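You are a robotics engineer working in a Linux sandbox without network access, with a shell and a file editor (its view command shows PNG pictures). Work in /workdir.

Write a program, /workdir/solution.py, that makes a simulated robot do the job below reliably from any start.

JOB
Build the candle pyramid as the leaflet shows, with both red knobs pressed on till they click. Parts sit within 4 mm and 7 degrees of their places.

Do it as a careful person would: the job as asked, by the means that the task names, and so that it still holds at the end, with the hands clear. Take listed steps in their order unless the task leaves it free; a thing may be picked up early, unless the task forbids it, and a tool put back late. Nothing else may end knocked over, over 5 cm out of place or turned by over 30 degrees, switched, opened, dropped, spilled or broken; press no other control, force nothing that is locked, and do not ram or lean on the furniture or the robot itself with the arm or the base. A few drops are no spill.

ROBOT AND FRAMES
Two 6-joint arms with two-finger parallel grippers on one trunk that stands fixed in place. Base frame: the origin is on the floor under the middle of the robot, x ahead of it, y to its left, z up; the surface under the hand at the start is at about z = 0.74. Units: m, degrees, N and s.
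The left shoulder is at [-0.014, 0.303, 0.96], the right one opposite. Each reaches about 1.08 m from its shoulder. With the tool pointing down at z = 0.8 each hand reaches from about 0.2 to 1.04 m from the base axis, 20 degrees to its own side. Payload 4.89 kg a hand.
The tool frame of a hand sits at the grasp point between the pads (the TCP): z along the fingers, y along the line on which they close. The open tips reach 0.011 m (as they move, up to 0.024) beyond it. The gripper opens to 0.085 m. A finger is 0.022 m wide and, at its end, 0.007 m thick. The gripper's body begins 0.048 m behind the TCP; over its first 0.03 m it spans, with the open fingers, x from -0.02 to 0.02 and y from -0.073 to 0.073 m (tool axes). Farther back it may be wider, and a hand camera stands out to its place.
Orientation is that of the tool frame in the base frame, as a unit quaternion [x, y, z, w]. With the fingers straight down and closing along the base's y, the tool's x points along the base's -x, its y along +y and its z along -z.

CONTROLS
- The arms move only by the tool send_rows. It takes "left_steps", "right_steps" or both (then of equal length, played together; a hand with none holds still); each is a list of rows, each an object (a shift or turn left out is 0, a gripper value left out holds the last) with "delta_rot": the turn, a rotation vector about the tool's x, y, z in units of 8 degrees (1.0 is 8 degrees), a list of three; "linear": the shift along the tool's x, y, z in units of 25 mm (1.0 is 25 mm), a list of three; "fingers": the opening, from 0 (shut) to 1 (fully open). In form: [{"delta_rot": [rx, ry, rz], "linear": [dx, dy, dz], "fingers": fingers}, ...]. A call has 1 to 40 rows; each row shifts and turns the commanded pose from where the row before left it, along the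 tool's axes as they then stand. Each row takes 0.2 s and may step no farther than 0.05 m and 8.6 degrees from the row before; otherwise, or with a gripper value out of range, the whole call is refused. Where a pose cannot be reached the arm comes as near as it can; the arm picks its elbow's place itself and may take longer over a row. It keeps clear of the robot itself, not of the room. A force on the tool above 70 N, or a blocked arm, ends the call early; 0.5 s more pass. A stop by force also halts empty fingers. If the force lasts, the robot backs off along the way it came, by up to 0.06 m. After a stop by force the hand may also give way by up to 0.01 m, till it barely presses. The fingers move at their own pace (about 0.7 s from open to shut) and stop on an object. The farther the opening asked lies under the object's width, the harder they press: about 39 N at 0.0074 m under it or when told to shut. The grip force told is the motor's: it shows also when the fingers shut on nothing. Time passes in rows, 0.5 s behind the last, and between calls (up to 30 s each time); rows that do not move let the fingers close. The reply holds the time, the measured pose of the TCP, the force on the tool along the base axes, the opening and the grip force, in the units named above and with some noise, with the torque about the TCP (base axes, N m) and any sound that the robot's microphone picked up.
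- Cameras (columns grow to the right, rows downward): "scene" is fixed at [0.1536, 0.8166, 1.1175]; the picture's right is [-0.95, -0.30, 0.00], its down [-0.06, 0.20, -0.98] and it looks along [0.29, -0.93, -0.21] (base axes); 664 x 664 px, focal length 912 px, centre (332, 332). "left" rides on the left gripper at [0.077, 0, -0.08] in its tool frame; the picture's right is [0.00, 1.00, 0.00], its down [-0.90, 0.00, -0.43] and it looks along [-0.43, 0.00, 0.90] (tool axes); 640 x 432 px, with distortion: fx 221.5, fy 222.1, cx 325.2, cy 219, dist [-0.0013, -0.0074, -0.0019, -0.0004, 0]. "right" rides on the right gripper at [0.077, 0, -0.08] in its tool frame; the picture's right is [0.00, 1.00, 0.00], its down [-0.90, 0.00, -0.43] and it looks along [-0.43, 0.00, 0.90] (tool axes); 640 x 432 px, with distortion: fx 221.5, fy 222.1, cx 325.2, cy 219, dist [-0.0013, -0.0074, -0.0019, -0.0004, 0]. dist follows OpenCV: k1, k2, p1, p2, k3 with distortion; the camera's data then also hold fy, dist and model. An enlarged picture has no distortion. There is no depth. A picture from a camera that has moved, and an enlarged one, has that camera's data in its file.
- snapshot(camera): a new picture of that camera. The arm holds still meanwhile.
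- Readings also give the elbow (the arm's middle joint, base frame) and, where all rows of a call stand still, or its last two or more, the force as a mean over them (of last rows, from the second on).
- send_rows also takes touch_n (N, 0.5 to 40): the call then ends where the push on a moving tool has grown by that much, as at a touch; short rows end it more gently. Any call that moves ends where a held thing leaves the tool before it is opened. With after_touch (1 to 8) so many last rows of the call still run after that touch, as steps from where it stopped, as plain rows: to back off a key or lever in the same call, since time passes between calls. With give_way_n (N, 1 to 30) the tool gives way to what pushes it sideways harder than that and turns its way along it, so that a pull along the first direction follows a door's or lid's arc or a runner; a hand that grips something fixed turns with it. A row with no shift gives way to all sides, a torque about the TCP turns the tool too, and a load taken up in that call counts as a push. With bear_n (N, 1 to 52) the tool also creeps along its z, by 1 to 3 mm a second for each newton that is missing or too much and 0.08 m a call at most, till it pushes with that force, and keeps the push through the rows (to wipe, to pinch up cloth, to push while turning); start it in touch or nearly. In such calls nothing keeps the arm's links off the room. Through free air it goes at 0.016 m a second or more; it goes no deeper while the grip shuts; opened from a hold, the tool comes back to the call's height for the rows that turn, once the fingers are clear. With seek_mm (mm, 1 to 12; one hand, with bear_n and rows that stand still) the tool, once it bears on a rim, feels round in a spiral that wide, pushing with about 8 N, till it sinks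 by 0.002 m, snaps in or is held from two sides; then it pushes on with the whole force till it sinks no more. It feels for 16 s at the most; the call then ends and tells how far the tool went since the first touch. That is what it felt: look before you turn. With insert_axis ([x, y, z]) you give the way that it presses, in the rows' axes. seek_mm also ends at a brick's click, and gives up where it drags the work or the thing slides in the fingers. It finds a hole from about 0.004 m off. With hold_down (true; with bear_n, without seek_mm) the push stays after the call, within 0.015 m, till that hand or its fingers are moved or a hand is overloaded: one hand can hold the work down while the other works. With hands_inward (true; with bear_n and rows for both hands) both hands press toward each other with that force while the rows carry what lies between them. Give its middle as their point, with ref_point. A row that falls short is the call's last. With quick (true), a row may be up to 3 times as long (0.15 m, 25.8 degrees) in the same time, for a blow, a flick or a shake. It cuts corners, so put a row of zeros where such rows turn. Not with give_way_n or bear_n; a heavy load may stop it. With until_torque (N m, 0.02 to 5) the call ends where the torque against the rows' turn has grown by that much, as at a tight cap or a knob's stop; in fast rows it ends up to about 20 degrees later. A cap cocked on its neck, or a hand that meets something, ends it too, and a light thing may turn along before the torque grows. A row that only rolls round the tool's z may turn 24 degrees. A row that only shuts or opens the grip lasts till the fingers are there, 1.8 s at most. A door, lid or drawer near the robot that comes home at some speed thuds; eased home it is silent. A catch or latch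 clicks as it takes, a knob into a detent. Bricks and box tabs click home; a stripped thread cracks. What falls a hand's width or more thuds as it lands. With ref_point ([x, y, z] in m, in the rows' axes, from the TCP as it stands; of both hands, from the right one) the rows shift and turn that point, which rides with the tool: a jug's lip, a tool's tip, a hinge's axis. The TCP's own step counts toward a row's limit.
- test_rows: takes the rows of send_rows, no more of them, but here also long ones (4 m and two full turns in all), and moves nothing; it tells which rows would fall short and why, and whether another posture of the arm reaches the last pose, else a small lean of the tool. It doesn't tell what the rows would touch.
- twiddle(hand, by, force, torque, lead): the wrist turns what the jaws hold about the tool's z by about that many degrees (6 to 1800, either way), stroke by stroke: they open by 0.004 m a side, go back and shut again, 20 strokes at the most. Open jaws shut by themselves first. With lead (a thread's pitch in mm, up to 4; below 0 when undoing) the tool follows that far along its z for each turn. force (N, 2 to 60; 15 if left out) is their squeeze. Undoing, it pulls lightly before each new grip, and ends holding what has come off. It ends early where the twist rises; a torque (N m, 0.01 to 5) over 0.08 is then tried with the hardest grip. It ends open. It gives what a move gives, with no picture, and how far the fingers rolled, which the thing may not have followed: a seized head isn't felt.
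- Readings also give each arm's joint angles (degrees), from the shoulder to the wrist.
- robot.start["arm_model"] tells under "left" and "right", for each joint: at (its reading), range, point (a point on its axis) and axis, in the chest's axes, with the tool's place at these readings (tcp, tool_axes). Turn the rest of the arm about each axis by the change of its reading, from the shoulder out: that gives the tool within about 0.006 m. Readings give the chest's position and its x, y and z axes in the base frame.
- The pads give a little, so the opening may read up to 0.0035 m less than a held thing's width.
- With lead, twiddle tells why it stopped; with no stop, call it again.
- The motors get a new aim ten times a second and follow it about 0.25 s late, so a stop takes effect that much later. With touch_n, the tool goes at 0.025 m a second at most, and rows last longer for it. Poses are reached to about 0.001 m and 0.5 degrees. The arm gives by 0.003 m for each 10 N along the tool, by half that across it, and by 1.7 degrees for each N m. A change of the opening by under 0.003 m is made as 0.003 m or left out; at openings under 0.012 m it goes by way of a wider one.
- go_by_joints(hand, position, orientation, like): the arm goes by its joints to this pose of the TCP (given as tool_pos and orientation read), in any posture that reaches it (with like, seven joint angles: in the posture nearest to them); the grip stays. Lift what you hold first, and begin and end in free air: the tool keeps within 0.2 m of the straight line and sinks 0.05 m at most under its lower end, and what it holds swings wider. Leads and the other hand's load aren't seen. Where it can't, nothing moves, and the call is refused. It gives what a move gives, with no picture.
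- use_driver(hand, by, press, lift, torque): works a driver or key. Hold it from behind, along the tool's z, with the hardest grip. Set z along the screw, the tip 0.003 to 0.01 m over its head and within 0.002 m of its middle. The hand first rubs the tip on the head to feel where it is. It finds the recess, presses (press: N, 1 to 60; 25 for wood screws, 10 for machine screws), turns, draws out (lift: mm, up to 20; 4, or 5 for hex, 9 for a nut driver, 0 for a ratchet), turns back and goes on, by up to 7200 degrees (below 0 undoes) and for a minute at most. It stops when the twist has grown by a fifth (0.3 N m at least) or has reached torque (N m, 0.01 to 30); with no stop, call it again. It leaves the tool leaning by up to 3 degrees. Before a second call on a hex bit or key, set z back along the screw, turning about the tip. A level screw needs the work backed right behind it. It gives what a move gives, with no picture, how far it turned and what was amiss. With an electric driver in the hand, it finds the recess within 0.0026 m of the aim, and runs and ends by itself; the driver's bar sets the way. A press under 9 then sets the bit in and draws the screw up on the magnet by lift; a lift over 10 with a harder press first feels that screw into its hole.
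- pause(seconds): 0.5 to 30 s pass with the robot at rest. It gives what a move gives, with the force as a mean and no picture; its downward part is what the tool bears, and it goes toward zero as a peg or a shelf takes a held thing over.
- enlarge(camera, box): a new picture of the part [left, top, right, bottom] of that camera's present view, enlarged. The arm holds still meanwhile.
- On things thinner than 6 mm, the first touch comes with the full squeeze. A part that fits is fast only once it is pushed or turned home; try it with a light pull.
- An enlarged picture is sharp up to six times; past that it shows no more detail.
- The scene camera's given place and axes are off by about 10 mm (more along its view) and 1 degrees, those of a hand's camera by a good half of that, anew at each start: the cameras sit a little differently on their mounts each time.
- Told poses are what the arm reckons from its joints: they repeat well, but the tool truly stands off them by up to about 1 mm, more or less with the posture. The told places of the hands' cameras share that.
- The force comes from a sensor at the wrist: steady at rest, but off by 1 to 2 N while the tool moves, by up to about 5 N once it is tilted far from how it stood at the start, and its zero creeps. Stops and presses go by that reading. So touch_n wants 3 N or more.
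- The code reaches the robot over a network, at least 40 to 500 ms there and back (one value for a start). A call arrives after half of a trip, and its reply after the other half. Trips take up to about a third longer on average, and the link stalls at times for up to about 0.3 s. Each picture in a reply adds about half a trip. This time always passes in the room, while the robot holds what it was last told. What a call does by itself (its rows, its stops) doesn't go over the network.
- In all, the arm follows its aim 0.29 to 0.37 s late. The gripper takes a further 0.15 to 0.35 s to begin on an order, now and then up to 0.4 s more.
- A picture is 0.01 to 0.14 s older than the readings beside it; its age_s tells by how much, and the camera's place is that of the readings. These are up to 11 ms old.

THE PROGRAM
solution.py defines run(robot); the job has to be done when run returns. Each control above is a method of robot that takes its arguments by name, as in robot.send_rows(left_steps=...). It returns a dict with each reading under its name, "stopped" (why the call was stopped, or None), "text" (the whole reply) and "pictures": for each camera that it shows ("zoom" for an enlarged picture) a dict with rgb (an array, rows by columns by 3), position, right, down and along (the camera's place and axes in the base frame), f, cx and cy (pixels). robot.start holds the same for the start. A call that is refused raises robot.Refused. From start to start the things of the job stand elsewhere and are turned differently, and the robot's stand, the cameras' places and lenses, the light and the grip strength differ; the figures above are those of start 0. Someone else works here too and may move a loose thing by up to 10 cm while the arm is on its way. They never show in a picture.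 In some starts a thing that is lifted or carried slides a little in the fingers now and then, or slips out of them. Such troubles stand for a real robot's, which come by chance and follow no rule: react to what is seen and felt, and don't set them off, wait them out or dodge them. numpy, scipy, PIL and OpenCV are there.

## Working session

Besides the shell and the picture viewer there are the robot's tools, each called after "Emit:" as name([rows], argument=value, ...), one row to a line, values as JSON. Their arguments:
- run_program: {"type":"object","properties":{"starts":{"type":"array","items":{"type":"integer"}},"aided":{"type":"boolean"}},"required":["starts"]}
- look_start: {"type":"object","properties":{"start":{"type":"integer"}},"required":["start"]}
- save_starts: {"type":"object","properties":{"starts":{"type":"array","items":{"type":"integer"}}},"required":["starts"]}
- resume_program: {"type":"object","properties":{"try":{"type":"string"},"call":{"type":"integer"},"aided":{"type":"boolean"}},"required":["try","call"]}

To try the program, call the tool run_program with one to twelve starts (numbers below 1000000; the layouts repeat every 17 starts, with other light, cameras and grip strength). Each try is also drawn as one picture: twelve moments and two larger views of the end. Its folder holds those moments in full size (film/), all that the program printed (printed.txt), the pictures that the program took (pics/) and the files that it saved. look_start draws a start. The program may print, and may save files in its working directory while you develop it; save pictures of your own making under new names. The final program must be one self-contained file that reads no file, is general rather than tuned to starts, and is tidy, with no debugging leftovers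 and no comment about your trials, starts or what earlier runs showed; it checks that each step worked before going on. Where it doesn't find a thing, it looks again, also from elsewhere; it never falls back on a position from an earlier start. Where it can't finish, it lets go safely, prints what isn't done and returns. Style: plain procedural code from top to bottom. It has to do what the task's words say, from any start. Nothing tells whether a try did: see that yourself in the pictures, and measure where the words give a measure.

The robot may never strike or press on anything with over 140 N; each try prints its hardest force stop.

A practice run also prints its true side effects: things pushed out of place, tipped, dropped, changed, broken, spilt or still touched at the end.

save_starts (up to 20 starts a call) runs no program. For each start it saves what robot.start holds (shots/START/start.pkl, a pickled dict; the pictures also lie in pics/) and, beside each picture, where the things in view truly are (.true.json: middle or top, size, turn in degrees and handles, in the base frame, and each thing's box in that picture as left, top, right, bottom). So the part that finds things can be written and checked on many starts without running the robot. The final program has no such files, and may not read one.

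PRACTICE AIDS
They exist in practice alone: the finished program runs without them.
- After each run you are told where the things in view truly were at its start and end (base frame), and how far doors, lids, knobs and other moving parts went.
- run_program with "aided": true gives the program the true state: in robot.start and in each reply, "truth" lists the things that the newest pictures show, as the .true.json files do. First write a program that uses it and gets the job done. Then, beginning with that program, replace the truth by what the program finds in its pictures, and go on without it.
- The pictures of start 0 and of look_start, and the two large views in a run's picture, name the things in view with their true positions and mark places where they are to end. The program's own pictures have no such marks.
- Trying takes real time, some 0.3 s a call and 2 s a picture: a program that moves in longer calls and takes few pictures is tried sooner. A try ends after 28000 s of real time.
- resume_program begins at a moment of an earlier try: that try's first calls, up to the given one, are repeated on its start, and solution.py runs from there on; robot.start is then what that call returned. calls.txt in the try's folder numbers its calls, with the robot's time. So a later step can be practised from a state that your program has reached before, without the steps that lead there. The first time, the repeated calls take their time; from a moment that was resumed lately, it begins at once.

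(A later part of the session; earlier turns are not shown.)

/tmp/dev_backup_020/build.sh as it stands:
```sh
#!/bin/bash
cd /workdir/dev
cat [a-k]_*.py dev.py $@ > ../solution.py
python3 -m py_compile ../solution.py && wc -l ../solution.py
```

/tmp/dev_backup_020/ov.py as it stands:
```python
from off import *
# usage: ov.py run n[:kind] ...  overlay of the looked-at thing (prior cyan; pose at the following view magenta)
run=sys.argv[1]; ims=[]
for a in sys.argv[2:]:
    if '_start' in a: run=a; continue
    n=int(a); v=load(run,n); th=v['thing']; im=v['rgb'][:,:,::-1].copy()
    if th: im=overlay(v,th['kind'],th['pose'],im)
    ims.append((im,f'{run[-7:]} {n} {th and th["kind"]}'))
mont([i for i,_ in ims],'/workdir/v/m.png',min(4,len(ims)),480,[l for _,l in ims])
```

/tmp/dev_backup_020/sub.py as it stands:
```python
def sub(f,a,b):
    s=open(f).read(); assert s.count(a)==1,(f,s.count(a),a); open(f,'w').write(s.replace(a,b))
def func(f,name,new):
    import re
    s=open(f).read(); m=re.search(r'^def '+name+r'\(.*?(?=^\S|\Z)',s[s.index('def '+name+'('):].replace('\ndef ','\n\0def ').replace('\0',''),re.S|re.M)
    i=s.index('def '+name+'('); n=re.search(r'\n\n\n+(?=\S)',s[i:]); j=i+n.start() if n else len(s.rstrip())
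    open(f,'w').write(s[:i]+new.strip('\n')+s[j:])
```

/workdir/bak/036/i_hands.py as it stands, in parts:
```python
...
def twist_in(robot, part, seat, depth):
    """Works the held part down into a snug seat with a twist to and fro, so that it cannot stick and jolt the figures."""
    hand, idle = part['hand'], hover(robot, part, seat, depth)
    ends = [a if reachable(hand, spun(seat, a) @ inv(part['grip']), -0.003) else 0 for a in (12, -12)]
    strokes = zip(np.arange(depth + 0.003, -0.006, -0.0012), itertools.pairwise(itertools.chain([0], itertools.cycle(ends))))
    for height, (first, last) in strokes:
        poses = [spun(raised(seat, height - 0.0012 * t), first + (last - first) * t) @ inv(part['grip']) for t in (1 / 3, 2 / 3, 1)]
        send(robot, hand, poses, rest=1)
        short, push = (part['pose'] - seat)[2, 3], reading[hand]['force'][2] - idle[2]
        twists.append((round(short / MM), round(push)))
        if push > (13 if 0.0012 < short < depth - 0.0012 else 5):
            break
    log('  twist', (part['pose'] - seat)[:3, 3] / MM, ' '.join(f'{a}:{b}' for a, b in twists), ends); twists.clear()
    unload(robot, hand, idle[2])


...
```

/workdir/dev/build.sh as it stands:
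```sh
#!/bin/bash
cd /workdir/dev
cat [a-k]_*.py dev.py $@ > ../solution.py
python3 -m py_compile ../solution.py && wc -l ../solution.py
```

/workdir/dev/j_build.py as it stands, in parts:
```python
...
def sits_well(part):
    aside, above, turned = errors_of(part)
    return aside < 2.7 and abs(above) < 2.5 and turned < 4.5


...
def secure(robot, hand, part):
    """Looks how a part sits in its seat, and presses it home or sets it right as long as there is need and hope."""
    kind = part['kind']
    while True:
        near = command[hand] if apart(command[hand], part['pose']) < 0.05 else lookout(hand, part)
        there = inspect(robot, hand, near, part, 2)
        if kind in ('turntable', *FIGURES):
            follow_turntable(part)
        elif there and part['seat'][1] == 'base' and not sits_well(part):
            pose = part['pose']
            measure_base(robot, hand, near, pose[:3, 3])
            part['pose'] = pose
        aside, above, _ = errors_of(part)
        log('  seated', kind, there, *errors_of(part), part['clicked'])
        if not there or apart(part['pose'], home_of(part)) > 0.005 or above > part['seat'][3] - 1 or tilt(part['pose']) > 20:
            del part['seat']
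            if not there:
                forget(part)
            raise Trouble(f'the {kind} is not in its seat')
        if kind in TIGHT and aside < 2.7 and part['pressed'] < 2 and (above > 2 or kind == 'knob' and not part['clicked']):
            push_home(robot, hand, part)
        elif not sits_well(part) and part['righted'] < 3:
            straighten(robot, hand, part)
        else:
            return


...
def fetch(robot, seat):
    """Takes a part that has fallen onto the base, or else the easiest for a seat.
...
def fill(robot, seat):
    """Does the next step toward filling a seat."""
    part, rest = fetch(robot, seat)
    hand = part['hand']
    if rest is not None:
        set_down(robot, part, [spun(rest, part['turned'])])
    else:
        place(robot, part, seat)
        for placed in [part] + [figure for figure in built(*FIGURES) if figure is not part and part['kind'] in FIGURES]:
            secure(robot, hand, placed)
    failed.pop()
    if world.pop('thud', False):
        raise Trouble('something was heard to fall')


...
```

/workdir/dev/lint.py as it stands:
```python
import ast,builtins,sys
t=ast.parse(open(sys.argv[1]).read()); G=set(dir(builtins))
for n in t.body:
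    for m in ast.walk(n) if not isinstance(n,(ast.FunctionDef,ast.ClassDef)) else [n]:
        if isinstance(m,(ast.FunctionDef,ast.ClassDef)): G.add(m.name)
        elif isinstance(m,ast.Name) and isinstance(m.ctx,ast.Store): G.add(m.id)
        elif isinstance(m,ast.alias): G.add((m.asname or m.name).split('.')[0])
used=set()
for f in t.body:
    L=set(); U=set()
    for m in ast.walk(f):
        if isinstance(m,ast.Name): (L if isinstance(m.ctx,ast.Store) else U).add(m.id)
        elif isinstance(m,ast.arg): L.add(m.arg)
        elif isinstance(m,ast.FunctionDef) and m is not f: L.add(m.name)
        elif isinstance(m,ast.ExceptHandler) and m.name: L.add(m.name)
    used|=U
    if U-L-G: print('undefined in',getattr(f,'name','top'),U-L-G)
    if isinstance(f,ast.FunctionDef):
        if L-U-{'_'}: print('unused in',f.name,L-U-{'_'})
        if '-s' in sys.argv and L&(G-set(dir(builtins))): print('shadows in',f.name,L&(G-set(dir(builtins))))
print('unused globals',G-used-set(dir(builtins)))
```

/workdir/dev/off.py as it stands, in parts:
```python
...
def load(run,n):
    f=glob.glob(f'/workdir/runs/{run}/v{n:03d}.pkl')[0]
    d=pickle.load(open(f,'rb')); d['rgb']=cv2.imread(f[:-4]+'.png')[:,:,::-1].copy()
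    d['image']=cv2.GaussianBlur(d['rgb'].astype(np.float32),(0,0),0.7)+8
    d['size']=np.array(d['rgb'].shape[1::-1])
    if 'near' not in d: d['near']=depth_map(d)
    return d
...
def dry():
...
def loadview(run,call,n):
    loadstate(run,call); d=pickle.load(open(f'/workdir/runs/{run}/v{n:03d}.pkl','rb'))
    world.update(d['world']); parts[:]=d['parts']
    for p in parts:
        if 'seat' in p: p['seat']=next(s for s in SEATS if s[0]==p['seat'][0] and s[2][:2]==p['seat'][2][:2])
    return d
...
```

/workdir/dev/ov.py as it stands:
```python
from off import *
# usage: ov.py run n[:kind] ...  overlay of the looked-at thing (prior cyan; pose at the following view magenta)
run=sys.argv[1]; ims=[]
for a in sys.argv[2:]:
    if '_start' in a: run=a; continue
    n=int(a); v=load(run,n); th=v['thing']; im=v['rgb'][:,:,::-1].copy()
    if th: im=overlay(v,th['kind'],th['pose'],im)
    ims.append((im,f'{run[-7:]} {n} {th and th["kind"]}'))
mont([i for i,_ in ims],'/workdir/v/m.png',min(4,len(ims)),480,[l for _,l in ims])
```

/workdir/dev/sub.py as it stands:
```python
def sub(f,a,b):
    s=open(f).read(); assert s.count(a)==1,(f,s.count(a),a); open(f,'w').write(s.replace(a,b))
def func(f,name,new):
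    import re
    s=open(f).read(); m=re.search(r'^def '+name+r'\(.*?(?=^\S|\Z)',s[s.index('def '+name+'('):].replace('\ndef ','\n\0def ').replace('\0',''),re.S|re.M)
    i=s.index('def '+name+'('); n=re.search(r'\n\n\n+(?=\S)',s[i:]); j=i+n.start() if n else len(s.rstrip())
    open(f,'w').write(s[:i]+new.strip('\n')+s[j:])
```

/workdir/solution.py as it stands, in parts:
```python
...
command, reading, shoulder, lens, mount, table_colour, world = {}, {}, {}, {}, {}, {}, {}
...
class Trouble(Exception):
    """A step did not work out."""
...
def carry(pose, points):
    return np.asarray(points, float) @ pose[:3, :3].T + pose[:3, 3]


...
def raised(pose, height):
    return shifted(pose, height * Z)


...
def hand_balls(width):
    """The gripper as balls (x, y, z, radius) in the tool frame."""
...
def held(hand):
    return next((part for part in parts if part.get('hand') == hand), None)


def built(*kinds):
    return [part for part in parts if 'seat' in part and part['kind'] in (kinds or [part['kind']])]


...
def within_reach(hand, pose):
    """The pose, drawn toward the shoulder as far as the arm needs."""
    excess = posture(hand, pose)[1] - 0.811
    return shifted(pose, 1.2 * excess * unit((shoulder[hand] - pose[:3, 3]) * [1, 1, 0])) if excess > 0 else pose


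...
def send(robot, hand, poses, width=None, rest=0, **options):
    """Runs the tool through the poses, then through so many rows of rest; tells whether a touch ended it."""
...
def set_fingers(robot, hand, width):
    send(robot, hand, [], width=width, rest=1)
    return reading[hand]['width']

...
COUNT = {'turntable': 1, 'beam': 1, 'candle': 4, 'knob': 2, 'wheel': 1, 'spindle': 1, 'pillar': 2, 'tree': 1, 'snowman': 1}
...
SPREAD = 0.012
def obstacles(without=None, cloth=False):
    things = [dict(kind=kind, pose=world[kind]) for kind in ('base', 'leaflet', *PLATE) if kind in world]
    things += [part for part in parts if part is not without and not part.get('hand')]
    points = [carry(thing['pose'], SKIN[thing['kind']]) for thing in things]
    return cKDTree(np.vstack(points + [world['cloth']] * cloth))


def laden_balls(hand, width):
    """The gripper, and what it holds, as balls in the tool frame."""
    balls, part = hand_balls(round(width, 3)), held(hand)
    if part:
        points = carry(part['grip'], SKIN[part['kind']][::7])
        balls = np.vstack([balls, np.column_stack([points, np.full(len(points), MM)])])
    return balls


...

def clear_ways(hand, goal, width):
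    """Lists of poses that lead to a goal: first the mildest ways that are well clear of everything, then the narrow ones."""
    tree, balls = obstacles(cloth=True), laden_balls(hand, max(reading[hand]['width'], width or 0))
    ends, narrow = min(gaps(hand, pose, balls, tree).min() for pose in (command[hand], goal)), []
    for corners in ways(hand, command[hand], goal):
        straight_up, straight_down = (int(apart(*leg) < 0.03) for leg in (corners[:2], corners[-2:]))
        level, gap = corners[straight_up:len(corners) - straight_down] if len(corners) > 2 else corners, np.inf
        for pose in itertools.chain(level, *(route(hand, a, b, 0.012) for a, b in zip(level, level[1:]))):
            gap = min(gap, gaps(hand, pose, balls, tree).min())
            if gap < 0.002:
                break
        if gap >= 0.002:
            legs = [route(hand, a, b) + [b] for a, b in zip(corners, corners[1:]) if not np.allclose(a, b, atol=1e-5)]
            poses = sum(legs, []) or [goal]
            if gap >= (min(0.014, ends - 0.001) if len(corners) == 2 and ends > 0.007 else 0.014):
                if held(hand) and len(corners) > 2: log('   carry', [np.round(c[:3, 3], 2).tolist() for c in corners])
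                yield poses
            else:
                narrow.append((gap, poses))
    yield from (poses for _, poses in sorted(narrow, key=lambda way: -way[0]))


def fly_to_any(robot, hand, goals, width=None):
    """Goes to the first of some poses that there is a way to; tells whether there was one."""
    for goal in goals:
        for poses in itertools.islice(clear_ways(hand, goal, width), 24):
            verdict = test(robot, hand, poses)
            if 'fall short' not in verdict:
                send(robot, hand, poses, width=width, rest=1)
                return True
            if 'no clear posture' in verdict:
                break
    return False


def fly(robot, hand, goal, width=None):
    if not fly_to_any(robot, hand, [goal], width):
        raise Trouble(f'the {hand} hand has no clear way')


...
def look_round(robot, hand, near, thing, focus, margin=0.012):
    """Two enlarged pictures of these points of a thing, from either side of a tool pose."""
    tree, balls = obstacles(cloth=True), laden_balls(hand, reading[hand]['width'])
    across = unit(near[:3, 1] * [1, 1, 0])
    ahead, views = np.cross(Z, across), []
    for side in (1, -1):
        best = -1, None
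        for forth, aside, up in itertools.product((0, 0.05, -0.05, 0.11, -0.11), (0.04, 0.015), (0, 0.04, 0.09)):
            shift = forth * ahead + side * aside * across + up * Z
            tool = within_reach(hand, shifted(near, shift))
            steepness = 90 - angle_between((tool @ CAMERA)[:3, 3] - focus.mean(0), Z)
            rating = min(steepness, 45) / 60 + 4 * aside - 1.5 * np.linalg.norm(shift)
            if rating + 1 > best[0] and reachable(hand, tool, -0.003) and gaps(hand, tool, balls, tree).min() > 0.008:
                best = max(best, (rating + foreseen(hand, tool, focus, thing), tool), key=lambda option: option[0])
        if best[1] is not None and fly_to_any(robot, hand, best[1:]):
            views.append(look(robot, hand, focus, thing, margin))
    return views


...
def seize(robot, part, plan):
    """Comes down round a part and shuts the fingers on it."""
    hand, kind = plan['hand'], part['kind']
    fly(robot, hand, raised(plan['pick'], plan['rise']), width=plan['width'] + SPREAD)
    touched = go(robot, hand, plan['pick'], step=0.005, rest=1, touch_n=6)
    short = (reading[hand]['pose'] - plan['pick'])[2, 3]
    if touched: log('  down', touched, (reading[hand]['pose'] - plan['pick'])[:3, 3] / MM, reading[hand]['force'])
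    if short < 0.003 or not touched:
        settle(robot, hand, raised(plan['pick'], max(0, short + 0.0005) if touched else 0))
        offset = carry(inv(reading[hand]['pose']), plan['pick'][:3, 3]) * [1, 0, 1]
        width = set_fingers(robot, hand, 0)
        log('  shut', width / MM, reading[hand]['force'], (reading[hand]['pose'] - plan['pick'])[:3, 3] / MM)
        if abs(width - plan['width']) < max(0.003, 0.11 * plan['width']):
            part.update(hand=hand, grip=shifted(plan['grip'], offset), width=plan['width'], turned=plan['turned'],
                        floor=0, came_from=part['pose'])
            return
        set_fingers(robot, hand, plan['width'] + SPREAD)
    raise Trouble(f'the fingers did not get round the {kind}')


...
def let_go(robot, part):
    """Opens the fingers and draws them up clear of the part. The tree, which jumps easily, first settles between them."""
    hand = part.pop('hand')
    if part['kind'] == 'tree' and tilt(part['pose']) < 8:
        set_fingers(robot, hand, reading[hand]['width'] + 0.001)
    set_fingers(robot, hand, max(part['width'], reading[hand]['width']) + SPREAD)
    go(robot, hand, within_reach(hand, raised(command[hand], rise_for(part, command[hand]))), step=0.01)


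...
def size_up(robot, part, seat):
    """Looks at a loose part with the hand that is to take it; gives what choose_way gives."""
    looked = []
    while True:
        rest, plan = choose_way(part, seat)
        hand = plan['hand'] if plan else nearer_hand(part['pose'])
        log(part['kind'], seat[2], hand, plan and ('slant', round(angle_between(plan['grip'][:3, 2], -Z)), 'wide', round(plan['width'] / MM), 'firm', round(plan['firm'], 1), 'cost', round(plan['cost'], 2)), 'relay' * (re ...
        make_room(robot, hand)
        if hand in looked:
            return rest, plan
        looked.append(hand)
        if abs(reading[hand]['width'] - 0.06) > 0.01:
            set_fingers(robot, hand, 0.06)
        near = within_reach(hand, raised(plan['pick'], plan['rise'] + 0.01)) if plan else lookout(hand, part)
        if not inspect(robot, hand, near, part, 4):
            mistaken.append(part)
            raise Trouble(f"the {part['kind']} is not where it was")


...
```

```bash
cd /workdir/dev && mkdir -p ../bak/065 && cp [a-k]_*.py ../bak/065/ && cat > /tmp/e.py <<'P'
from sub import *
import glob
def w(a,b):
    fs=[f for f in sorted(glob.glob('[a-k]_*.py')) if a in open(f).read()]
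    assert len(fs)==1,(fs,a); sub(fs[0],a,b)
w("def laden_balls(hand, width):","def laden_balls(hand):")
w("balls, part = hand_balls(round(width, 3)), held(hand)","balls, part = hand_balls(round(reading[hand]['width'], 3)), held(hand)")
w("def clear_ways(hand, goal, width):","def clear_ways(hand, goal):")
w("laden_balls(hand, max(reading[hand]['width'], width or 0))","laden_balls(hand)")
w("laden_balls(hand, reading[hand]['width'])","laden_balls(hand)")
w("def fly_to_any(robot, hand, goals, width=None):","def fly_to_any(robot, hand, goals):")
w("clear_ways(hand, goal, width), 24)","clear_ways(hand, goal), 24)")
w("send(robot, hand, poses, width=width, rest=1)","send(robot, hand, poses, rest=1)")
w('''def fly(robot, hand, goal, width=None):
    if not fly_to_any(robot, hand, [goal], width):
        raise Trouble(f'the {hand} hand has no clear way')
''','''def fly(robot, hand, goal):
    if not fly_to_any(robot, hand, [goal]):
        raise Trouble(f'the {hand} hand has no clear way')


def preset(robot, hand, width):
    """Sets empty fingers to an opening, after raising them so far that they catch nothing."""
    if abs(reading[hand]['width'] - width) < 0.001:
        return
    tree = obstacles()
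    balls = np.vstack([hand_balls(round(opening, 3)) for opening in np.linspace(reading[hand]['width'], width, 8)])
    for rise in np.arange(0, 0.16, 0.01):
        pose = within_reach(hand, raised(command[hand], rise))
        if (tree.query(carry(pose, balls[:, :3]), distance_upper_bound=0.05)[0] - balls[:, 3]).min() > 0.007:
            break
    if rise:
        fly(robot, hand, pose)
    set_fingers(robot, hand, width)
''')
w("""    fly(robot, hand, raised(plan['pick'], plan['rise']), width=plan['width'] + SPREAD)
""","""    preset(robot, hand, plan['width'] + SPREAD)
    fly(robot, hand, raised(plan['pick'], plan['rise']))
""")
w("""    set_fingers(robot, hand, 0)
    fly(robot, hand, raised(above""","""    preset(robot, hand, 0)
    fly(robot, hand, raised(above""")
w("""step=0.01)
    set_fingers(robot, hand, 0.06)""","""step=0.01)
    preset(robot, hand, 0.06)""")
w("""    set_fingers(robot, hand, 0)
    fly(robot, hand, raised(first""","""    preset(robot, hand, 0)
    fly(robot, hand, raised(first""")
w("""        if abs(reading[hand]['width'] - 0.06) > 0.01:
            set_fingers(robot, hand, 0.06)
        near""","""        preset(robot, hand, 0.06)
        near""")
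P
PYTHONPATH=. python3 /tmp/e.py && ./build.sh && python3 lint.py ../solution.py; grep -n "set_fingers\|width=" [a-k]_*.py | cut -c1-170; ls ../runs/065_start412/state*; grep -h "carry" ../runs/065_start4*/log.txt | wc -l; python3 - <<'P'
import glob,pickle,collections
C=collections.Counter()
for f in glob.glob('/workdir/runs/065_start41[18]/v*.pkl'): C[round(pickle.load(open(f,'rb'))['width']*1000,1)]+=1
print(sorted(C.items()))
P
```

```text
2196 ../solution.py
unused globals {'os'}
c_arm.py:85:        reading[hand] = dict(pose=frame(reply[hand + '_tool_pos'], axes), width=reply[hand + '_gripper_width'],
c_arm.py:138:def send(robot, hand, poses, width=None, rest=0, **options):
c_arm.py:175:def set_fingers(robot, hand, width):
c_arm.py:176:    send(robot, hand, [], width=width, rest=1)
d_see.py:9:    return dict(hand=hand, told=told, tool=tool, camera=tool @ mount[hand], width=reading[hand]['width'], f=picture['f'],
d_see.py:40:    view = dict(tool=tool, camera=tool @ mount[hand], width=reading[hand]['width'], f=3 * lens[hand]['f'],
f_plan.py:110:    set_fingers(robot, hand, width)
f_plan.py:239:            hold = dict(kind=kind, hand=hand, grip=inv(tool) @ pose, width=width, pick=tool)
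i_hands.py:16:        width = set_fingers(robot, hand, 0)
i_hands.py:19:            part.update(hand=hand, grip=shifted(plan['grip'], offset), width=plan['width'], turned=plan['turned'],
i_hands.py:22:        set_fingers(robot, hand, plan['width'] + SPREAD)
i_hands.py:156:        set_fingers(robot, hand, reading[hand]['width'] + 0.001)
i_hands.py:157:    set_fingers(robot, hand, max(part['width'], reading[hand]['width']) + SPREAD)
i_hands.py:229:        set_fingers(robot, hand, reading[hand]['width'] + 0.012)
i_hands.py:235:        set_fingers(robot, hand, 0.06)
../runs/065_start412/state1039.pkl
../runs/065_start412/state107.pkl
../runs/065_start412/state1112.pkl
../runs/065_start412/state1172.pkl
../runs/065_start412/state1215.pkl
../runs/065_start412/state1270.pkl
../runs/065_start412/state128.pkl
../runs/065_start412/state1492.pkl
../runs/065_start412/state1680.pkl
../runs/065_start412/state182.pkl
../runs/065_start412/state1900.pkl
../runs/065_start412/state2120.pkl
../runs/065_start412/state2331.pkl
../runs/065_start412/state235.pkl
../runs/065_start412/state288.pkl
../runs/065_start412/state340.pkl
../runs/065_start412/state393.pkl
../runs/065_start412/state443.pkl
../runs/065_start412/state496.pkl
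../runs/065_start412/state547.pkl
../runs/065_start412/state595.pkl
../runs/065_start412/state646.pkl
../runs/065_start412/state699.pkl
../runs/065_start412/state70.pkl
225
[(7.6, 3), (8.0, 3), (13.6, 3), (13.7, 3), (13.9, 18), (17.5, 3), (17.7, 3), (18.0, 12), (19.6, 5), (20.4, 11), (22.8, 3), (23.1, 3), (23.6, 6), (24.0, 18), (24.8, 3), (25.2, 6), (25.6, 6), (26.4, 10), (29.9, 2), (30.4, 13), (33.6, 2), (34.3, 2), (36.0, 4), (36.4, 10), (36.7, 6), (37.9, 4), (38.1, 4), (59.7, 2), (60.0, 10), (60.4, 104), (60.7, 4), (60.9, 4)]
```

```bash
cd /workdir/dev && sed -i "s/if abs(reading\[hand\]\['width'\] - width) < 0.001:/if abs(reading[hand]['width'] - width) < 0.003:/" f_plan.py && python3 - <<'P'
from off import *
import off
d=loadview('065_start412',699,129); command['right']=d['tool']; reading['right'].update(pose=d['tool'],width=d['width'])
off.dry()
t=time.time(); preset(None,'right',0); print(time.time()-t,command['right'][:3,3]-d['tool'][:3,3])
d=loadview('065_start412',1039,215); command['right']=d['tool']; reading['right'].update(pose=d['tool'],width=d['width'])
print(d['tool'][:3,3],[(p['kind'],'seat' in p) for p in parts])
t=time.time(); preset(None,'right',0); print(time.time()-t,command['right'][:3,3]-d['tool'][:3,3])
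P
sed -n 1044,1049p ../runs/065_start412/calls.txt; python3 ov.py 065_start412 137 138 214 215
```

```text
    1 right [ 0.499 -0.357  0.949] [-9. -0. 91. 34.] 0.395 True wrist [ 0.5  -0.35  1.19]
    2 right [ 0.499 -0.357  0.949] [-9. -0. 91. 34.] 0.395 True wrist [ 0.5  -0.35  1.19]
0.050151824951171875 [0.   0.   0.02]
[ 0.482  -0.3807  0.9312] [('turntable', True), ('candle', True), ('candle', True), ('candle', True), ('candle', True), ('pillar', True), ('snowman', True), ('beam', False), ('knob', False), ('wheel', False), ('spindle', False), ('pillar', False), ('tree', False)]
0.0207521915435791 [0. 0. 0.]
1044 1695.2 s send_rows
1045 1695.4 s enlarge
1046 1727.7 s send_rows
1047 1727.9 s test_rows
1048 1730.4 s send_rows
1049 1731.4 s send_rows
```

View /workdir/v/m.png

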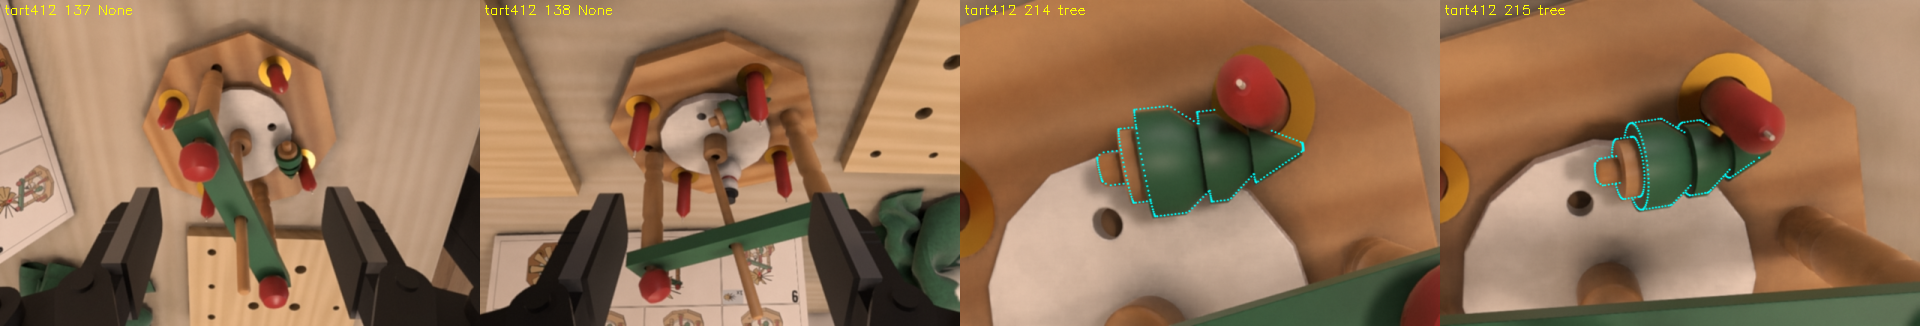

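```bash
cd /workdir/dev && cat > /tmp/e.py <<'P'
from sub import *
sub('j_build.py','''    part, rest = fetch(robot, seat)
''','''    for host in {part['seat'][1] for part in built()} - {'base'}:
        if len(built(host)) < COUNT[host]:
            raise Trouble(f'a {host} has come loose under other parts')
    part, rest = fetch(robot, seat)
''')
sub('j_build.py',"elif not sits_well(part) and part['righted'] < 3:","elif not sits_well(part) and part['righted'] < 3 and not (kind in ('pillar', 'spindle') and built('beam')):")
P
PYTHONPATH=. python3 /tmp/e.py && ./build.sh && python3 lint.py ../solution.py; rm -f ../runs/0[0-5]*/v*.png ../runs/0[0-5]*/v*.pkl
```

```text
2199 ../solution.py
unused globals {'os'}
```

Emit:
run_program(starts=[511,512,514,517,521,523,525,526])

```text
start 511: the program ran to its end; ended at 1336 s after 826 calls; force stops 0; side effects: none; picture: runs/066_start511/film.png
truly, at the start (base frame, m): pyramid base middle [0.639, 0.068, 0.751], turned -53.0 degrees; thin candle middle [0.429, 0.209, 0.778], turned -45.0 degrees; thin candle middle [0.478, 0.159, 0.778], turned -45.0 degrees; thin candle middle [0.469, 0.248, 0.778], turned -45.0 degrees; thin candle middle [0.518, 0.198, 0.778], turned -45.0 degrees; turned pillar middle [0.492, 0.306, 0.814], turned -45.0 degrees; turned pillar middle [0.576, 0.22, 0.814], turned -45.0 degrees; wooden tree middle [0.388, 0.169, 0.778], turned -45.0 degrees; wooden snowman middle [0.437, 0.119, 0.777], turned -45.0 degrees; thin spindle middle [0.534, 0.263, 0.817], turned -45.0 degrees; white turntable middle [0.772, -0.127, 0.767], turned -48.0 degrees; green beam middle [0.737, -0.213, 0.764], turned -48.0 degrees; vane wheel middle [0.968, -0.19, 0.778], turned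 -121.0 degrees; round knob middle [0.816, -0.229, 0.768], turned 132.0 degrees; round knob middle [0.816, -0.311, 0.768], turned -80.0 degrees; green t-shirt middle [0.614, 0.416, 0.775], its own corners (two of the hem, then the upper outer ends) [[0.56, 0.332, 0.742], [0.634, 0.386, 0.741], [0.715, 0.417, 0.741], [0.521, 0.461, 0.741]], the middle of its top edge [0.655, 0.512, 0.748], 22% lying open
truly, at the end (base frame, m): pyramid base middle [0.638, 0.068, 0.751], turned -53.0 degrees; thin candle middle [0.648, 0.139, 0.781], turned -65.0 degrees; thin candle middle [0.71, 0.058, 0.781], turned -42.0 degrees; thin candle middle [0.567, 0.078, 0.781], turned -81.0 degrees; thin candle middle [0.628, -0.003, 0.78], turned -65.0 degrees; turned pillar middle [0.596, 0.124, 0.816], turned -80.0 degrees; turned pillar middle [0.681, 0.013, 0.816], turned -57.0 degrees; wooden tree middle [0.612, 0.048, 0.791], turned -45.0 degrees; wooden snowman middle [0.665, 0.088, 0.791], turned -92.0 degrees; thin spindle middle [0.638, 0.068, 0.841], turned -69.0 degrees; white turntable middle [0.638, 0.068, 0.771], turned -54.0 degrees; green beam middle [0.638, 0.068, 0.866], turned -53.0 degrees; vane wheel middle [0.638, 0.068, 0.917], turned -89.0 degrees; round knob middle [0.596, 0.124, 0.883], turned 153.0 degrees; round knob middle [0.68, 0.013, 0.883], turned -58.0 degrees; green t-shirt middle [0.614, 0.416, 0.775], its own corners (two of the hem, then the upper outer ends) [[0.56, 0.332, 0.742], [0.634, 0.386, 0.741], [0.715, 0.417, 0.741], [0.521, 0.461, 0.741]], the middle of its top edge [0.655, 0.512, 0.748], 22% lying open
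The pyramid is built.

start 512: the program ran to its end; ended at 1208 s after 840 calls; force stops 0; side effects: none; picture: runs/066_start512/film.png
truly, at the start (base frame, m): pyramid base middle [0.729, 0.023, 0.751], turned -48.0 degrees; thin candle middle [0.521, 0.175, 0.778], turned -45.0 degrees; thin candle middle [0.571, 0.125, 0.778], turned -45.0 degrees; thin candle middle [0.561, 0.214, 0.778], turned -45.0 degrees; thin candle middle [0.61, 0.165, 0.778], turned -45.0 degrees; turned pillar middle [0.583, 0.272, 0.814], turned -45.0 degrees; turned pillar middle [0.668, 0.187, 0.814], turned -45.0 degrees; wooden tree middle [0.497, 0.008, 0.751], turned -58.0 degrees; wooden snowman middle [0.664, 0.111, 0.758], turned 53.0 degrees; thin spindle middle [0.626, 0.23, 0.817], turned -45.0 degrees; white turntable middle [0.865, -0.159, 0.767], turned -38.0 degrees; green beam middle [0.845, -0.248, 0.764], turned -38.0 degrees; vane wheel middle [1.057, -0.205, 0.778], turned 145.0 degrees; round knob middle [0.926, -0.251, 0.768], turned 142.0 degrees; round knob middle [0.953, -0.282, 0.768], turned -46.0 degrees; green t-shirt middle [0.72, 0.381, 0.775], its own corners (two of the hem, then the upper outer ends) [[0.667, 0.297, 0.742], [0.74, 0.35, 0.741], [0.821, 0.382, 0.741], [0.627, 0.426, 0.741]], the middle of its top edge [0.762, 0.477, 0.748], 22% lying open
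truly, at the end (base frame, m): pyramid base middle [0.729, 0.022, 0.751], turned -49.0 degrees; thin candle middle [0.801, 0.017, 0.781], turned -76.0 degrees; thin candle middle [0.734, 0.095, 0.781], turned -60.0 degrees; thin candle middle [0.657, 0.028, 0.781], turned -52.0 degrees; thin candle middle [0.724, -0.05, 0.781], turned -52.0 degrees; turned pillar middle [0.775, -0.031, 0.816], turned -52.0 degrees; turned pillar middle [0.684, 0.076, 0.816], turned -37.0 degrees; wooden tree middle [0.704, 0.0, 0.791], turned -145.0 degrees; wooden snowman middle [0.754, 0.044, 0.791], turned 105.0 degrees; thin spindle middle [0.729, 0.022, 0.841], turned -63.0 degrees; white turntable middle [0.729, 0.022, 0.771], turned -48.0 degrees; green beam middle [0.729, 0.023, 0.866], turned -49.0 degrees; vane wheel middle [0.728, 0.022, 0.917], turned 166.0 degrees; round knob middle [0.775, -0.031, 0.883], turned 152.0 degrees; round knob middle [0.684, 0.076, 0.883], turned -20.0 degrees
The pyramid is built.

start 514: the program ran to its end; ended at 1335 s after 889 calls; force stops 0; side effects: none; picture: runs/066_start514/film.png
truly, at the start (base frame, m): pyramid base middle [0.51, -0.359, 0.751], turned -73.0 degrees; thin candle middle [0.441, -0.095, 0.778], turned -94.0 degrees; thin candle middle [0.436, -0.165, 0.778], turned -94.0 degrees; thin candle middle [0.497, -0.099, 0.778], turned -94.0 degrees; thin candle middle [0.492, -0.168, 0.778], turned -94.0 degrees; turned pillar middle [0.555, -0.077, 0.814], turned -94.0 degrees; turned pillar middle [0.548, -0.197, 0.814], turned -94.0 degrees; wooden tree middle [0.52, -0.001, 0.751], turned -45.0 degrees; wooden snowman middle [0.299, -0.033, 0.751], turned -106.0 degrees; thin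 spindle middle [0.551, -0.137, 0.817], turned -94.0 degrees; white turntable middle [0.435, -0.585, 0.767], turned -90.0 degrees; green beam middle [0.352, -0.625, 0.764], turned -90.0 degrees; vane wheel middle [0.533, -0.766, 0.778], turned -15.0 degrees; round knob middle [0.4, -0.69, 0.768], turned 90.0 degrees; round knob middle [0.366, -0.773, 0.768], turned -167.0 degrees; small peg board middle [0.467, -0.132, 0.749], turned -94.0 degrees
truly, at the end (base frame, m): pyramid base middle [0.51, -0.359, 0.751], turned -72.0 degrees; thin candle middle [0.543, -0.294, 0.781], turned -110.0 degrees; thin candle middle [0.574, -0.392, 0.781], turned -133.0 degrees; thin candle middle [0.477, -0.423, 0.781], turned -124.0 degrees; thin candle middle [0.446, -0.326, 0.78], turned -132.0 degrees; turned pillar middle [0.532, -0.425, 0.816], turned -124.0 degrees; turned pillar middle [0.488, -0.292, 0.816], turned -118.0 degrees; wooden tree middle [0.479, -0.37, 0.791], turned -22.0 degrees; wooden snowman middle [0.541, -0.348, 0.791], turned 160.0 degrees; thin spindle middle [0.51, -0.359, 0.841], turned -119.0 degrees; white turntable middle [0.51, -0.359, 0.771], turned -71.0 degrees; green beam middle [0.51, -0.359, 0.866], turned -72.0 degrees; vane wheel middle [0.51, -0.36, 0.917], turned 36.0 degrees; round knob middle [0.488, -0.292, 0.883], turned 138.0 degrees; round knob middle [0.532, -0.425, 0.883], turned -120.0 degrees; large peg board middle [0.47, -0.655, 0.749], turned -90.0 degrees
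The pyramid is built.

start 517: the program ran to its end; ended at 1634 s after 909 calls; force stops 0; side effects: none; picture: runs/066_start517/film.png
truly, at the start (base frame, m): pyramid base middle [0.715, 0.106, 0.751], turned 58.0 degrees; thin candle middle [0.464, 0.242, 0.778], turned -45.0 degrees; thin candle middle [0.514, 0.193, 0.778], turned -45.0 degrees; thin candle middle [0.504, 0.282, 0.778], turned -45.0 degrees; thin candle middle [0.553, 0.232, 0.778], turned -45.0 degrees; turned pillar middle [0.526, 0.34, 0.814], turned -45.0 degrees; turned pillar middle [0.611, 0.255, 0.814], turned -45.0 degrees; wooden tree middle [0.42, 0.09, 0.751], turned 155.0 degrees; wooden snowman middle [0.321, 0.182, 0.752], turned 13.0 degrees; thin spindle middle [0.569, 0.297, 0.817], turned -45.0 degrees; white turntable middle [0.81, -0.085, 0.767], turned -45.0 degrees; green beam middle [0.78, -0.172, 0.764], turned -45.0 degrees; vane wheel middle [0.955, -0.104, 0.778], turned -45.0 degrees; round knob middle [0.916, -0.233, 0.768], turned 111.0 degrees; round knob middle [0.882, -0.261, 0.768], turned 32.0 degrees; green t-shirt middle [0.65, 0.451, 0.775], its own corners (two of the hem, then the upper outer ends) [[0.596, 0.367, 0.742], [0.669, 0.421, 0.741], [0.75, 0.452, 0.741], [0.556, 0.496, 0.741]], the middle of its top edge [0.691, 0.548, 0.748], 22% lying open
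truly, at the end (base frame, m): pyramid base middle [0.716, 0.106, 0.751], turned 57.0 degrees; thin candle middle [0.701, 0.176, 0.781], turned -50.0 degrees; thin candle middle [0.73, 0.035, 0.781], turned -51.0 degrees; thin candle middle [0.645, 0.09, 0.781], turned -51.0 degrees; thin candle middle [0.786, 0.12, 0.781], turned -50.0 degrees; turned pillar middle [0.754, 0.164, 0.816], turned -75.0 degrees; turned pillar middle [0.678, 0.047, 0.816], turned -74.0 degrees; wooden tree middle [0.688, 0.125, 0.791], turned -154.0 degrees; wooden snowman middle [0.742, 0.086, 0.791], turned -24.0 degrees; thin spindle middle [0.715, 0.105, 0.841], turned -64.0 degrees; white turntable middle [0.715, 0.105, 0.771], turned -125.0 degrees; green beam middle [0.715, 0.105, 0.866], turned 57.0 degrees; vane wheel middle [0.715, 0.105, 0.917], turned -15.0 degrees; round knob middle [0.678, 0.047, 0.883], turned 134.0 degrees; round knob middle [0.754, 0.164, 0.883], turned 58.0 degrees; green t-shirt middle [0.65, 0.451, 0.775], its own corners (two of the hem, then the upper outer ends) [[0.596, 0.367, 0.742], [0.669, 0.421, 0.741], [0.75, 0.452, 0.741], [0.556, 0.496, 0.741]], the middle of its top edge [0.691, 0.548, 0.748], 22% lying open
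Setback: the knob is not where it was.
The pyramid is built.

start 521: the program ran to its end; ended at 1578 s after 886 calls; force stops 0; side effects: none; picture: runs/066_start521/film.png
truly, at the start (base frame, m): pyramid base middle [0.746, 0.06, 0.751], turned 56.0 degrees; thin candle middle [0.484, 0.216, 0.778], turned -57.0 degrees; thin candle middle [0.523, 0.157, 0.778], turned -57.0 degrees; thin candle middle [0.531, 0.247, 0.778], turned -57.0 degrees; thin candle middle [0.57, 0.188, 0.778], turned -57.0 degrees; turned pillar middle [0.565, 0.299, 0.814], turned -57.0 degrees; turned pillar middle [0.631, 0.199, 0.814], turned -57.0 degrees; wooden tree middle [0.567, 0.066, 0.751], turned 32.0 degrees; wooden snowman middle [0.374, 0.109, 0.751], turned -51.0 degrees; thin spindle middle [0.598, 0.249, 0.817], turned -57.0 degrees; white turntable middle [0.827, -0.141, 0.767], turned -45.0 degrees; green beam middle [0.797, -0.228, 0.764], turned -45.0 degrees; vane wheel middle [1.044, -0.199, 0.778], turned -128.0 degrees; round knob middle [0.955, -0.1, 0.768], turned -23.0 degrees; round knob middle [0.873, -0.32, 0.768], turned -139.0 degrees; small peg board middle [0.527, 0.202, 0.749], turned -57.0 degrees
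truly, at the end (base frame, m): pyramid base middle [0.745, 0.059, 0.751], turned 55.0 degrees; thin candle middle [0.758, -0.012, 0.781], turned -88.0 degrees; thin candle middle [0.733, 0.13, 0.781], turned -73.0 degrees; thin candle middle [0.816, 0.071, 0.781], turned -66.0 degrees; thin candle middle [0.674, 0.046, 0.78], turned -64.0 degrees; turned pillar middle [0.785, 0.116, 0.816], turned -65.0 degrees; turned pillar middle [0.705, 0.002, 0.816], turned -64.0 degrees; wooden tree middle [0.719, 0.079, 0.791], turned 91.0 degrees; wooden snowman middle [0.772, 0.04, 0.791], turned 153.0 degrees; thin spindle middle [0.745, 0.059, 0.841], turned -64.0 degrees; white turntable middle [0.745, 0.059, 0.771], turned 54.0 degrees; green beam middle [0.745, 0.059, 0.866], turned 55.0 degrees; vane wheel middle [0.745, 0.059, 0.917], turned -125.0 degrees; round knob middle [0.785, 0.116, 0.883], turned -13.0 degrees; round knob middle [0.705, 0.002, 0.883], turned -114.0 degrees; green t-shirt middle [0.685, 0.416, 0.775], its own corners (two of the hem, then the upper outer ends) [[0.631, 0.332, 0.742], [0.705, 0.386, 0.741], [0.786, 0.417, 0.741], [0.592, 0.461, 0.741]], the middle of its top edge [0.726, 0.512, 0.748], 22% lying open
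Not done: wheel askew, spindle askew.

start 523: the program ran to its end; ended at 1361 s after 768 calls; force stops 0; side effects: none; picture: runs/066_start523/film.png
truly, at the start (base frame, m): pyramid base middle [0.483, -0.324, 0.751], turned 46.0 degrees; thin candle middle [0.427, -0.048, 0.778], turned -85.0 degrees; thin candle middle [0.433, -0.117, 0.778], turned -85.0 degrees; thin candle middle [0.483, -0.043, 0.778], turned -85.0 degrees; thin candle middle [0.489, -0.113, 0.778], turned -85.0 degrees; turned pillar middle [0.538, -0.014, 0.814], turned -85.0 degrees; turned pillar middle [0.547, -0.133, 0.814], turned -85.0 degrees; wooden tree middle [0.37, -0.052, 0.778], turned -85.0 degrees; wooden snowman middle [0.376, -0.122, 0.777], turned -85.0 degrees; thin spindle middle [0.542, -0.073, 0.817], turned -85.0 degrees; white turntable middle [0.435, -0.535, 0.767], turned -90.0 degrees; green beam middle [0.352, -0.575, 0.764], turned -90.0 degrees; vane wheel middle [0.523, -0.652, 0.778], turned -90.0 degrees; round knob middle [0.415, -0.658, 0.768], turned -15.0 degrees; round knob middle [0.356, -0.711, 0.768], turned 115.0 degrees; small peg board middle [0.458, -0.08, 0.749], turned -85.0 degrees
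truly, at the end (base frame, m): pyramid base middle [0.483, -0.323, 0.751], turned 46.0 degrees; thin candle middle [0.484, -0.396, 0.781], turned -142.0 degrees; thin candle middle [0.555, -0.322, 0.781], turned -126.0 degrees; thin candle middle [0.411, -0.325, 0.781], turned -103.0 degrees; thin candle middle [0.481, -0.251, 0.781], turned -112.0 degrees; turned pillar middle [0.435, -0.374, 0.816], turned -118.0 degrees; turned pillar middle [0.532, -0.273, 0.816], turned -112.0 degrees; wooden tree middle [0.459, -0.3, 0.791], turned -106.0 degrees; wooden snowman middle [0.506, -0.346, 0.791], turned -121.0 degrees; thin spindle middle [0.483, -0.323, 0.841], turned -115.0 degrees; white turntable middle [0.483, -0.323, 0.771], turned -134.0 degrees; green beam middle [0.483, -0.323, 0.866], turned 46.0 degrees; vane wheel middle [0.483, -0.323, 0.917], turned -62.0 degrees; round knob middle [0.435, -0.374, 0.883], turned 31.0 degrees; round knob middle [0.532, -0.273, 0.883], turned 175.0 degrees; large peg board middle [0.47, -0.605, 0.749], turned -90.0 degrees
The pyramid is built.

start 525: the program ran to its end; ended at 1767 s after 1037 calls; force stops 0; side effects: none; picture: runs/066_start525/film.png
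truly, at the start (base frame, m): pyramid base middle [0.631, 0.053, 0.751], turned -127.0 degrees; thin candle middle [0.419, 0.212, 0.778], turned -44.0 degrees; thin candle middle [0.469, 0.164, 0.778], turned -44.0 degrees; thin candle middle [0.457, 0.252, 0.778], turned -44.0 degrees; thin candle middle [0.508, 0.204, 0.778], turned -44.0 degrees; turned pillar middle [0.478, 0.311, 0.814], turned -44.0 degrees; turned pillar middle [0.565, 0.228, 0.814], turned -44.0 degrees; wooden tree middle [0.331, 0.276, 0.752], turned 82.0 degrees; wooden snowman middle [0.383, 0.045, 0.751], turned -53.0 degrees; thin spindle middle [0.522, 0.27, 0.817], turned -44.0 degrees; white turntable middle [0.747, -0.143, 0.767], turned -36.0 degrees; green beam middle [0.73, -0.233, 0.764], turned -36.0 degrees; vane wheel middle [0.893, -0.141, 0.778], turned -36.0 degrees; round knob middle [0.81, -0.233, 0.768], turned 144.0 degrees; round knob middle [0.872, -0.298, 0.768], turned -5.0 degrees; green t-shirt middle [0.614, 0.416, 0.775], its own corners (two of the hem, then the upper outer ends) [[0.56, 0.332, 0.742], [0.634, 0.386, 0.741], [0.715, 0.417, 0.741], [0.521, 0.461, 0.741]], the middle of its top edge [0.655, 0.512, 0.748], 22% lying open
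truly, at the end (base frame, m): pyramid base middle [0.631, 0.052, 0.751], turned -127.0 degrees; thin candle middle [0.703, 0.063, 0.781], turned -38.0 degrees; thin candle middle [0.642, -0.019, 0.781], turned -62.0 degrees; thin candle middle [0.621, 0.124, 0.781], turned -53.0 degrees; thin candle middle [0.56, 0.042, 0.781], turned -53.0 degrees; turned pillar middle [0.589, -0.004, 0.816], turned -92.0 degrees; turned pillar middle [0.673, 0.109, 0.816], turned -38.0 degrees; wooden tree middle [0.604, 0.071, 0.791], turned -121.0 degrees; wooden snowman middle [0.658, 0.033, 0.791], turned 120.0 degrees; thin spindle middle [0.631, 0.052, 0.841], turned -63.0 degrees; white turntable middle [0.631, 0.052, 0.771], turned 56.0 degrees; green beam middle [0.631, 0.053, 0.866], turned -126.0 degrees; vane wheel middle [0.631, 0.051, 0.917], turned -19.0 degrees; round knob middle [0.673, 0.109, 0.883], turned 167.0 degrees; round knob middle [0.589, -0.004, 0.883], turned 18.0 degrees; green t-shirt middle [0.614, 0.416, 0.775], its own corners (two of the hem, then the upper outer ends) [[0.56, 0.332, 0.742], [0.634, 0.386, 0.741], [0.715, 0.417, 0.741], [0.521, 0.461, 0.741]], the middle of its top edge [0.655, 0.512, 0.748], 22% lying open
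Setback: the snowman slipped out of the fingers.
Setback: the beam slipped out of the fingers.
The pyramid is built.

start 526: the program ran to its end; ended at 1501 s after 865 calls; force stops 0; side effects: none; picture: runs/066_start526/film.png
truly, at the start (base frame, m): pyramid base middle [0.65, 0.023, 0.751], turned -45.0 degrees; thin candle middle [0.401, 0.197, 0.778], turned -48.0 degrees; thin candle middle [0.448, 0.144, 0.778], turned -48.0 degrees; thin candle middle [0.443, 0.234, 0.778], turned -48.0 degrees; thin candle middle [0.489, 0.182, 0.778], turned -48.0 degrees; turned pillar middle [0.469, 0.29, 0.814], turned -48.0 degrees; turned pillar middle [0.549, 0.201, 0.814], turned -48.0 degrees; wooden tree middle [0.514, 0.066, 0.752], turned 101.0 degrees; wooden snowman middle [0.301, 0.244, 0.751], turned 37.0 degrees; thin spindle middle [0.509, 0.246, 0.817], turned -48.0 degrees; white turntable middle [0.748, -0.143, 0.767], turned -44.0 degrees; green beam middle [0.719, -0.23, 0.764], turned -44.0 degrees; vane wheel middle [0.915, -0.182, 0.778], turned -133.0 degrees; round knob middle [0.817, -0.321, 0.768], turned -65.0 degrees; round knob middle [0.798, -0.239, 0.768], turned 46.0 degrees; green t-shirt middle [0.614, 0.416, 0.775], its own corners (two of the hem, then the upper outer ends) [[0.56, 0.332, 0.742], [0.634, 0.386, 0.741], [0.715, 0.417, 0.741], [0.521, 0.461, 0.741]], the middle of its top edge [0.655, 0.512, 0.748], 22% lying open
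truly, at the end (base frame, m): pyramid base middle [0.649, 0.023, 0.751], turned -45.0 degrees; thin candle middle [0.649, 0.095, 0.781], turned -52.0 degrees; thin candle middle [0.721, 0.023, 0.781], turned -76.0 degrees; thin candle middle [0.649, -0.049, 0.781], turned -90.0 degrees; thin candle middle [0.577, 0.023, 0.781], turned -76.0 degrees; turned pillar middle [0.6, 0.072, 0.816], turned -52.0 degrees; turned pillar middle [0.699, -0.027, 0.816], turned -51.0 degrees; wooden tree middle [0.626, 0.0, 0.791], turned 75.0 degrees; wooden snowman middle [0.672, 0.047, 0.791], turned -36.0 degrees; thin spindle middle [0.649, 0.024, 0.841], turned -63.0 degrees; white turntable middle [0.649, 0.023, 0.771], turned -45.0 degrees; green beam middle [0.649, 0.023, 0.866], turned -45.0 degrees; vane wheel middle [0.649, 0.024, 0.917], turned -117.0 degrees; round knob middle [0.699, -0.027, 0.883], turned -34.0 degrees; round knob middle [0.6, 0.072, 0.883], turned 76.0 degrees; green t-shirt middle [0.614, 0.416, 0.775], its own corners (two of the hem, then the upper outer ends) [[0.56, 0.332, 0.742], [0.634, 0.386, 0.741], [0.715, 0.417, 0.741], [0.521, 0.461, 0.741]], the middle of its top edge [0.655, 0.512, 0.748], 22% lying open
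The pyramid is built.
```

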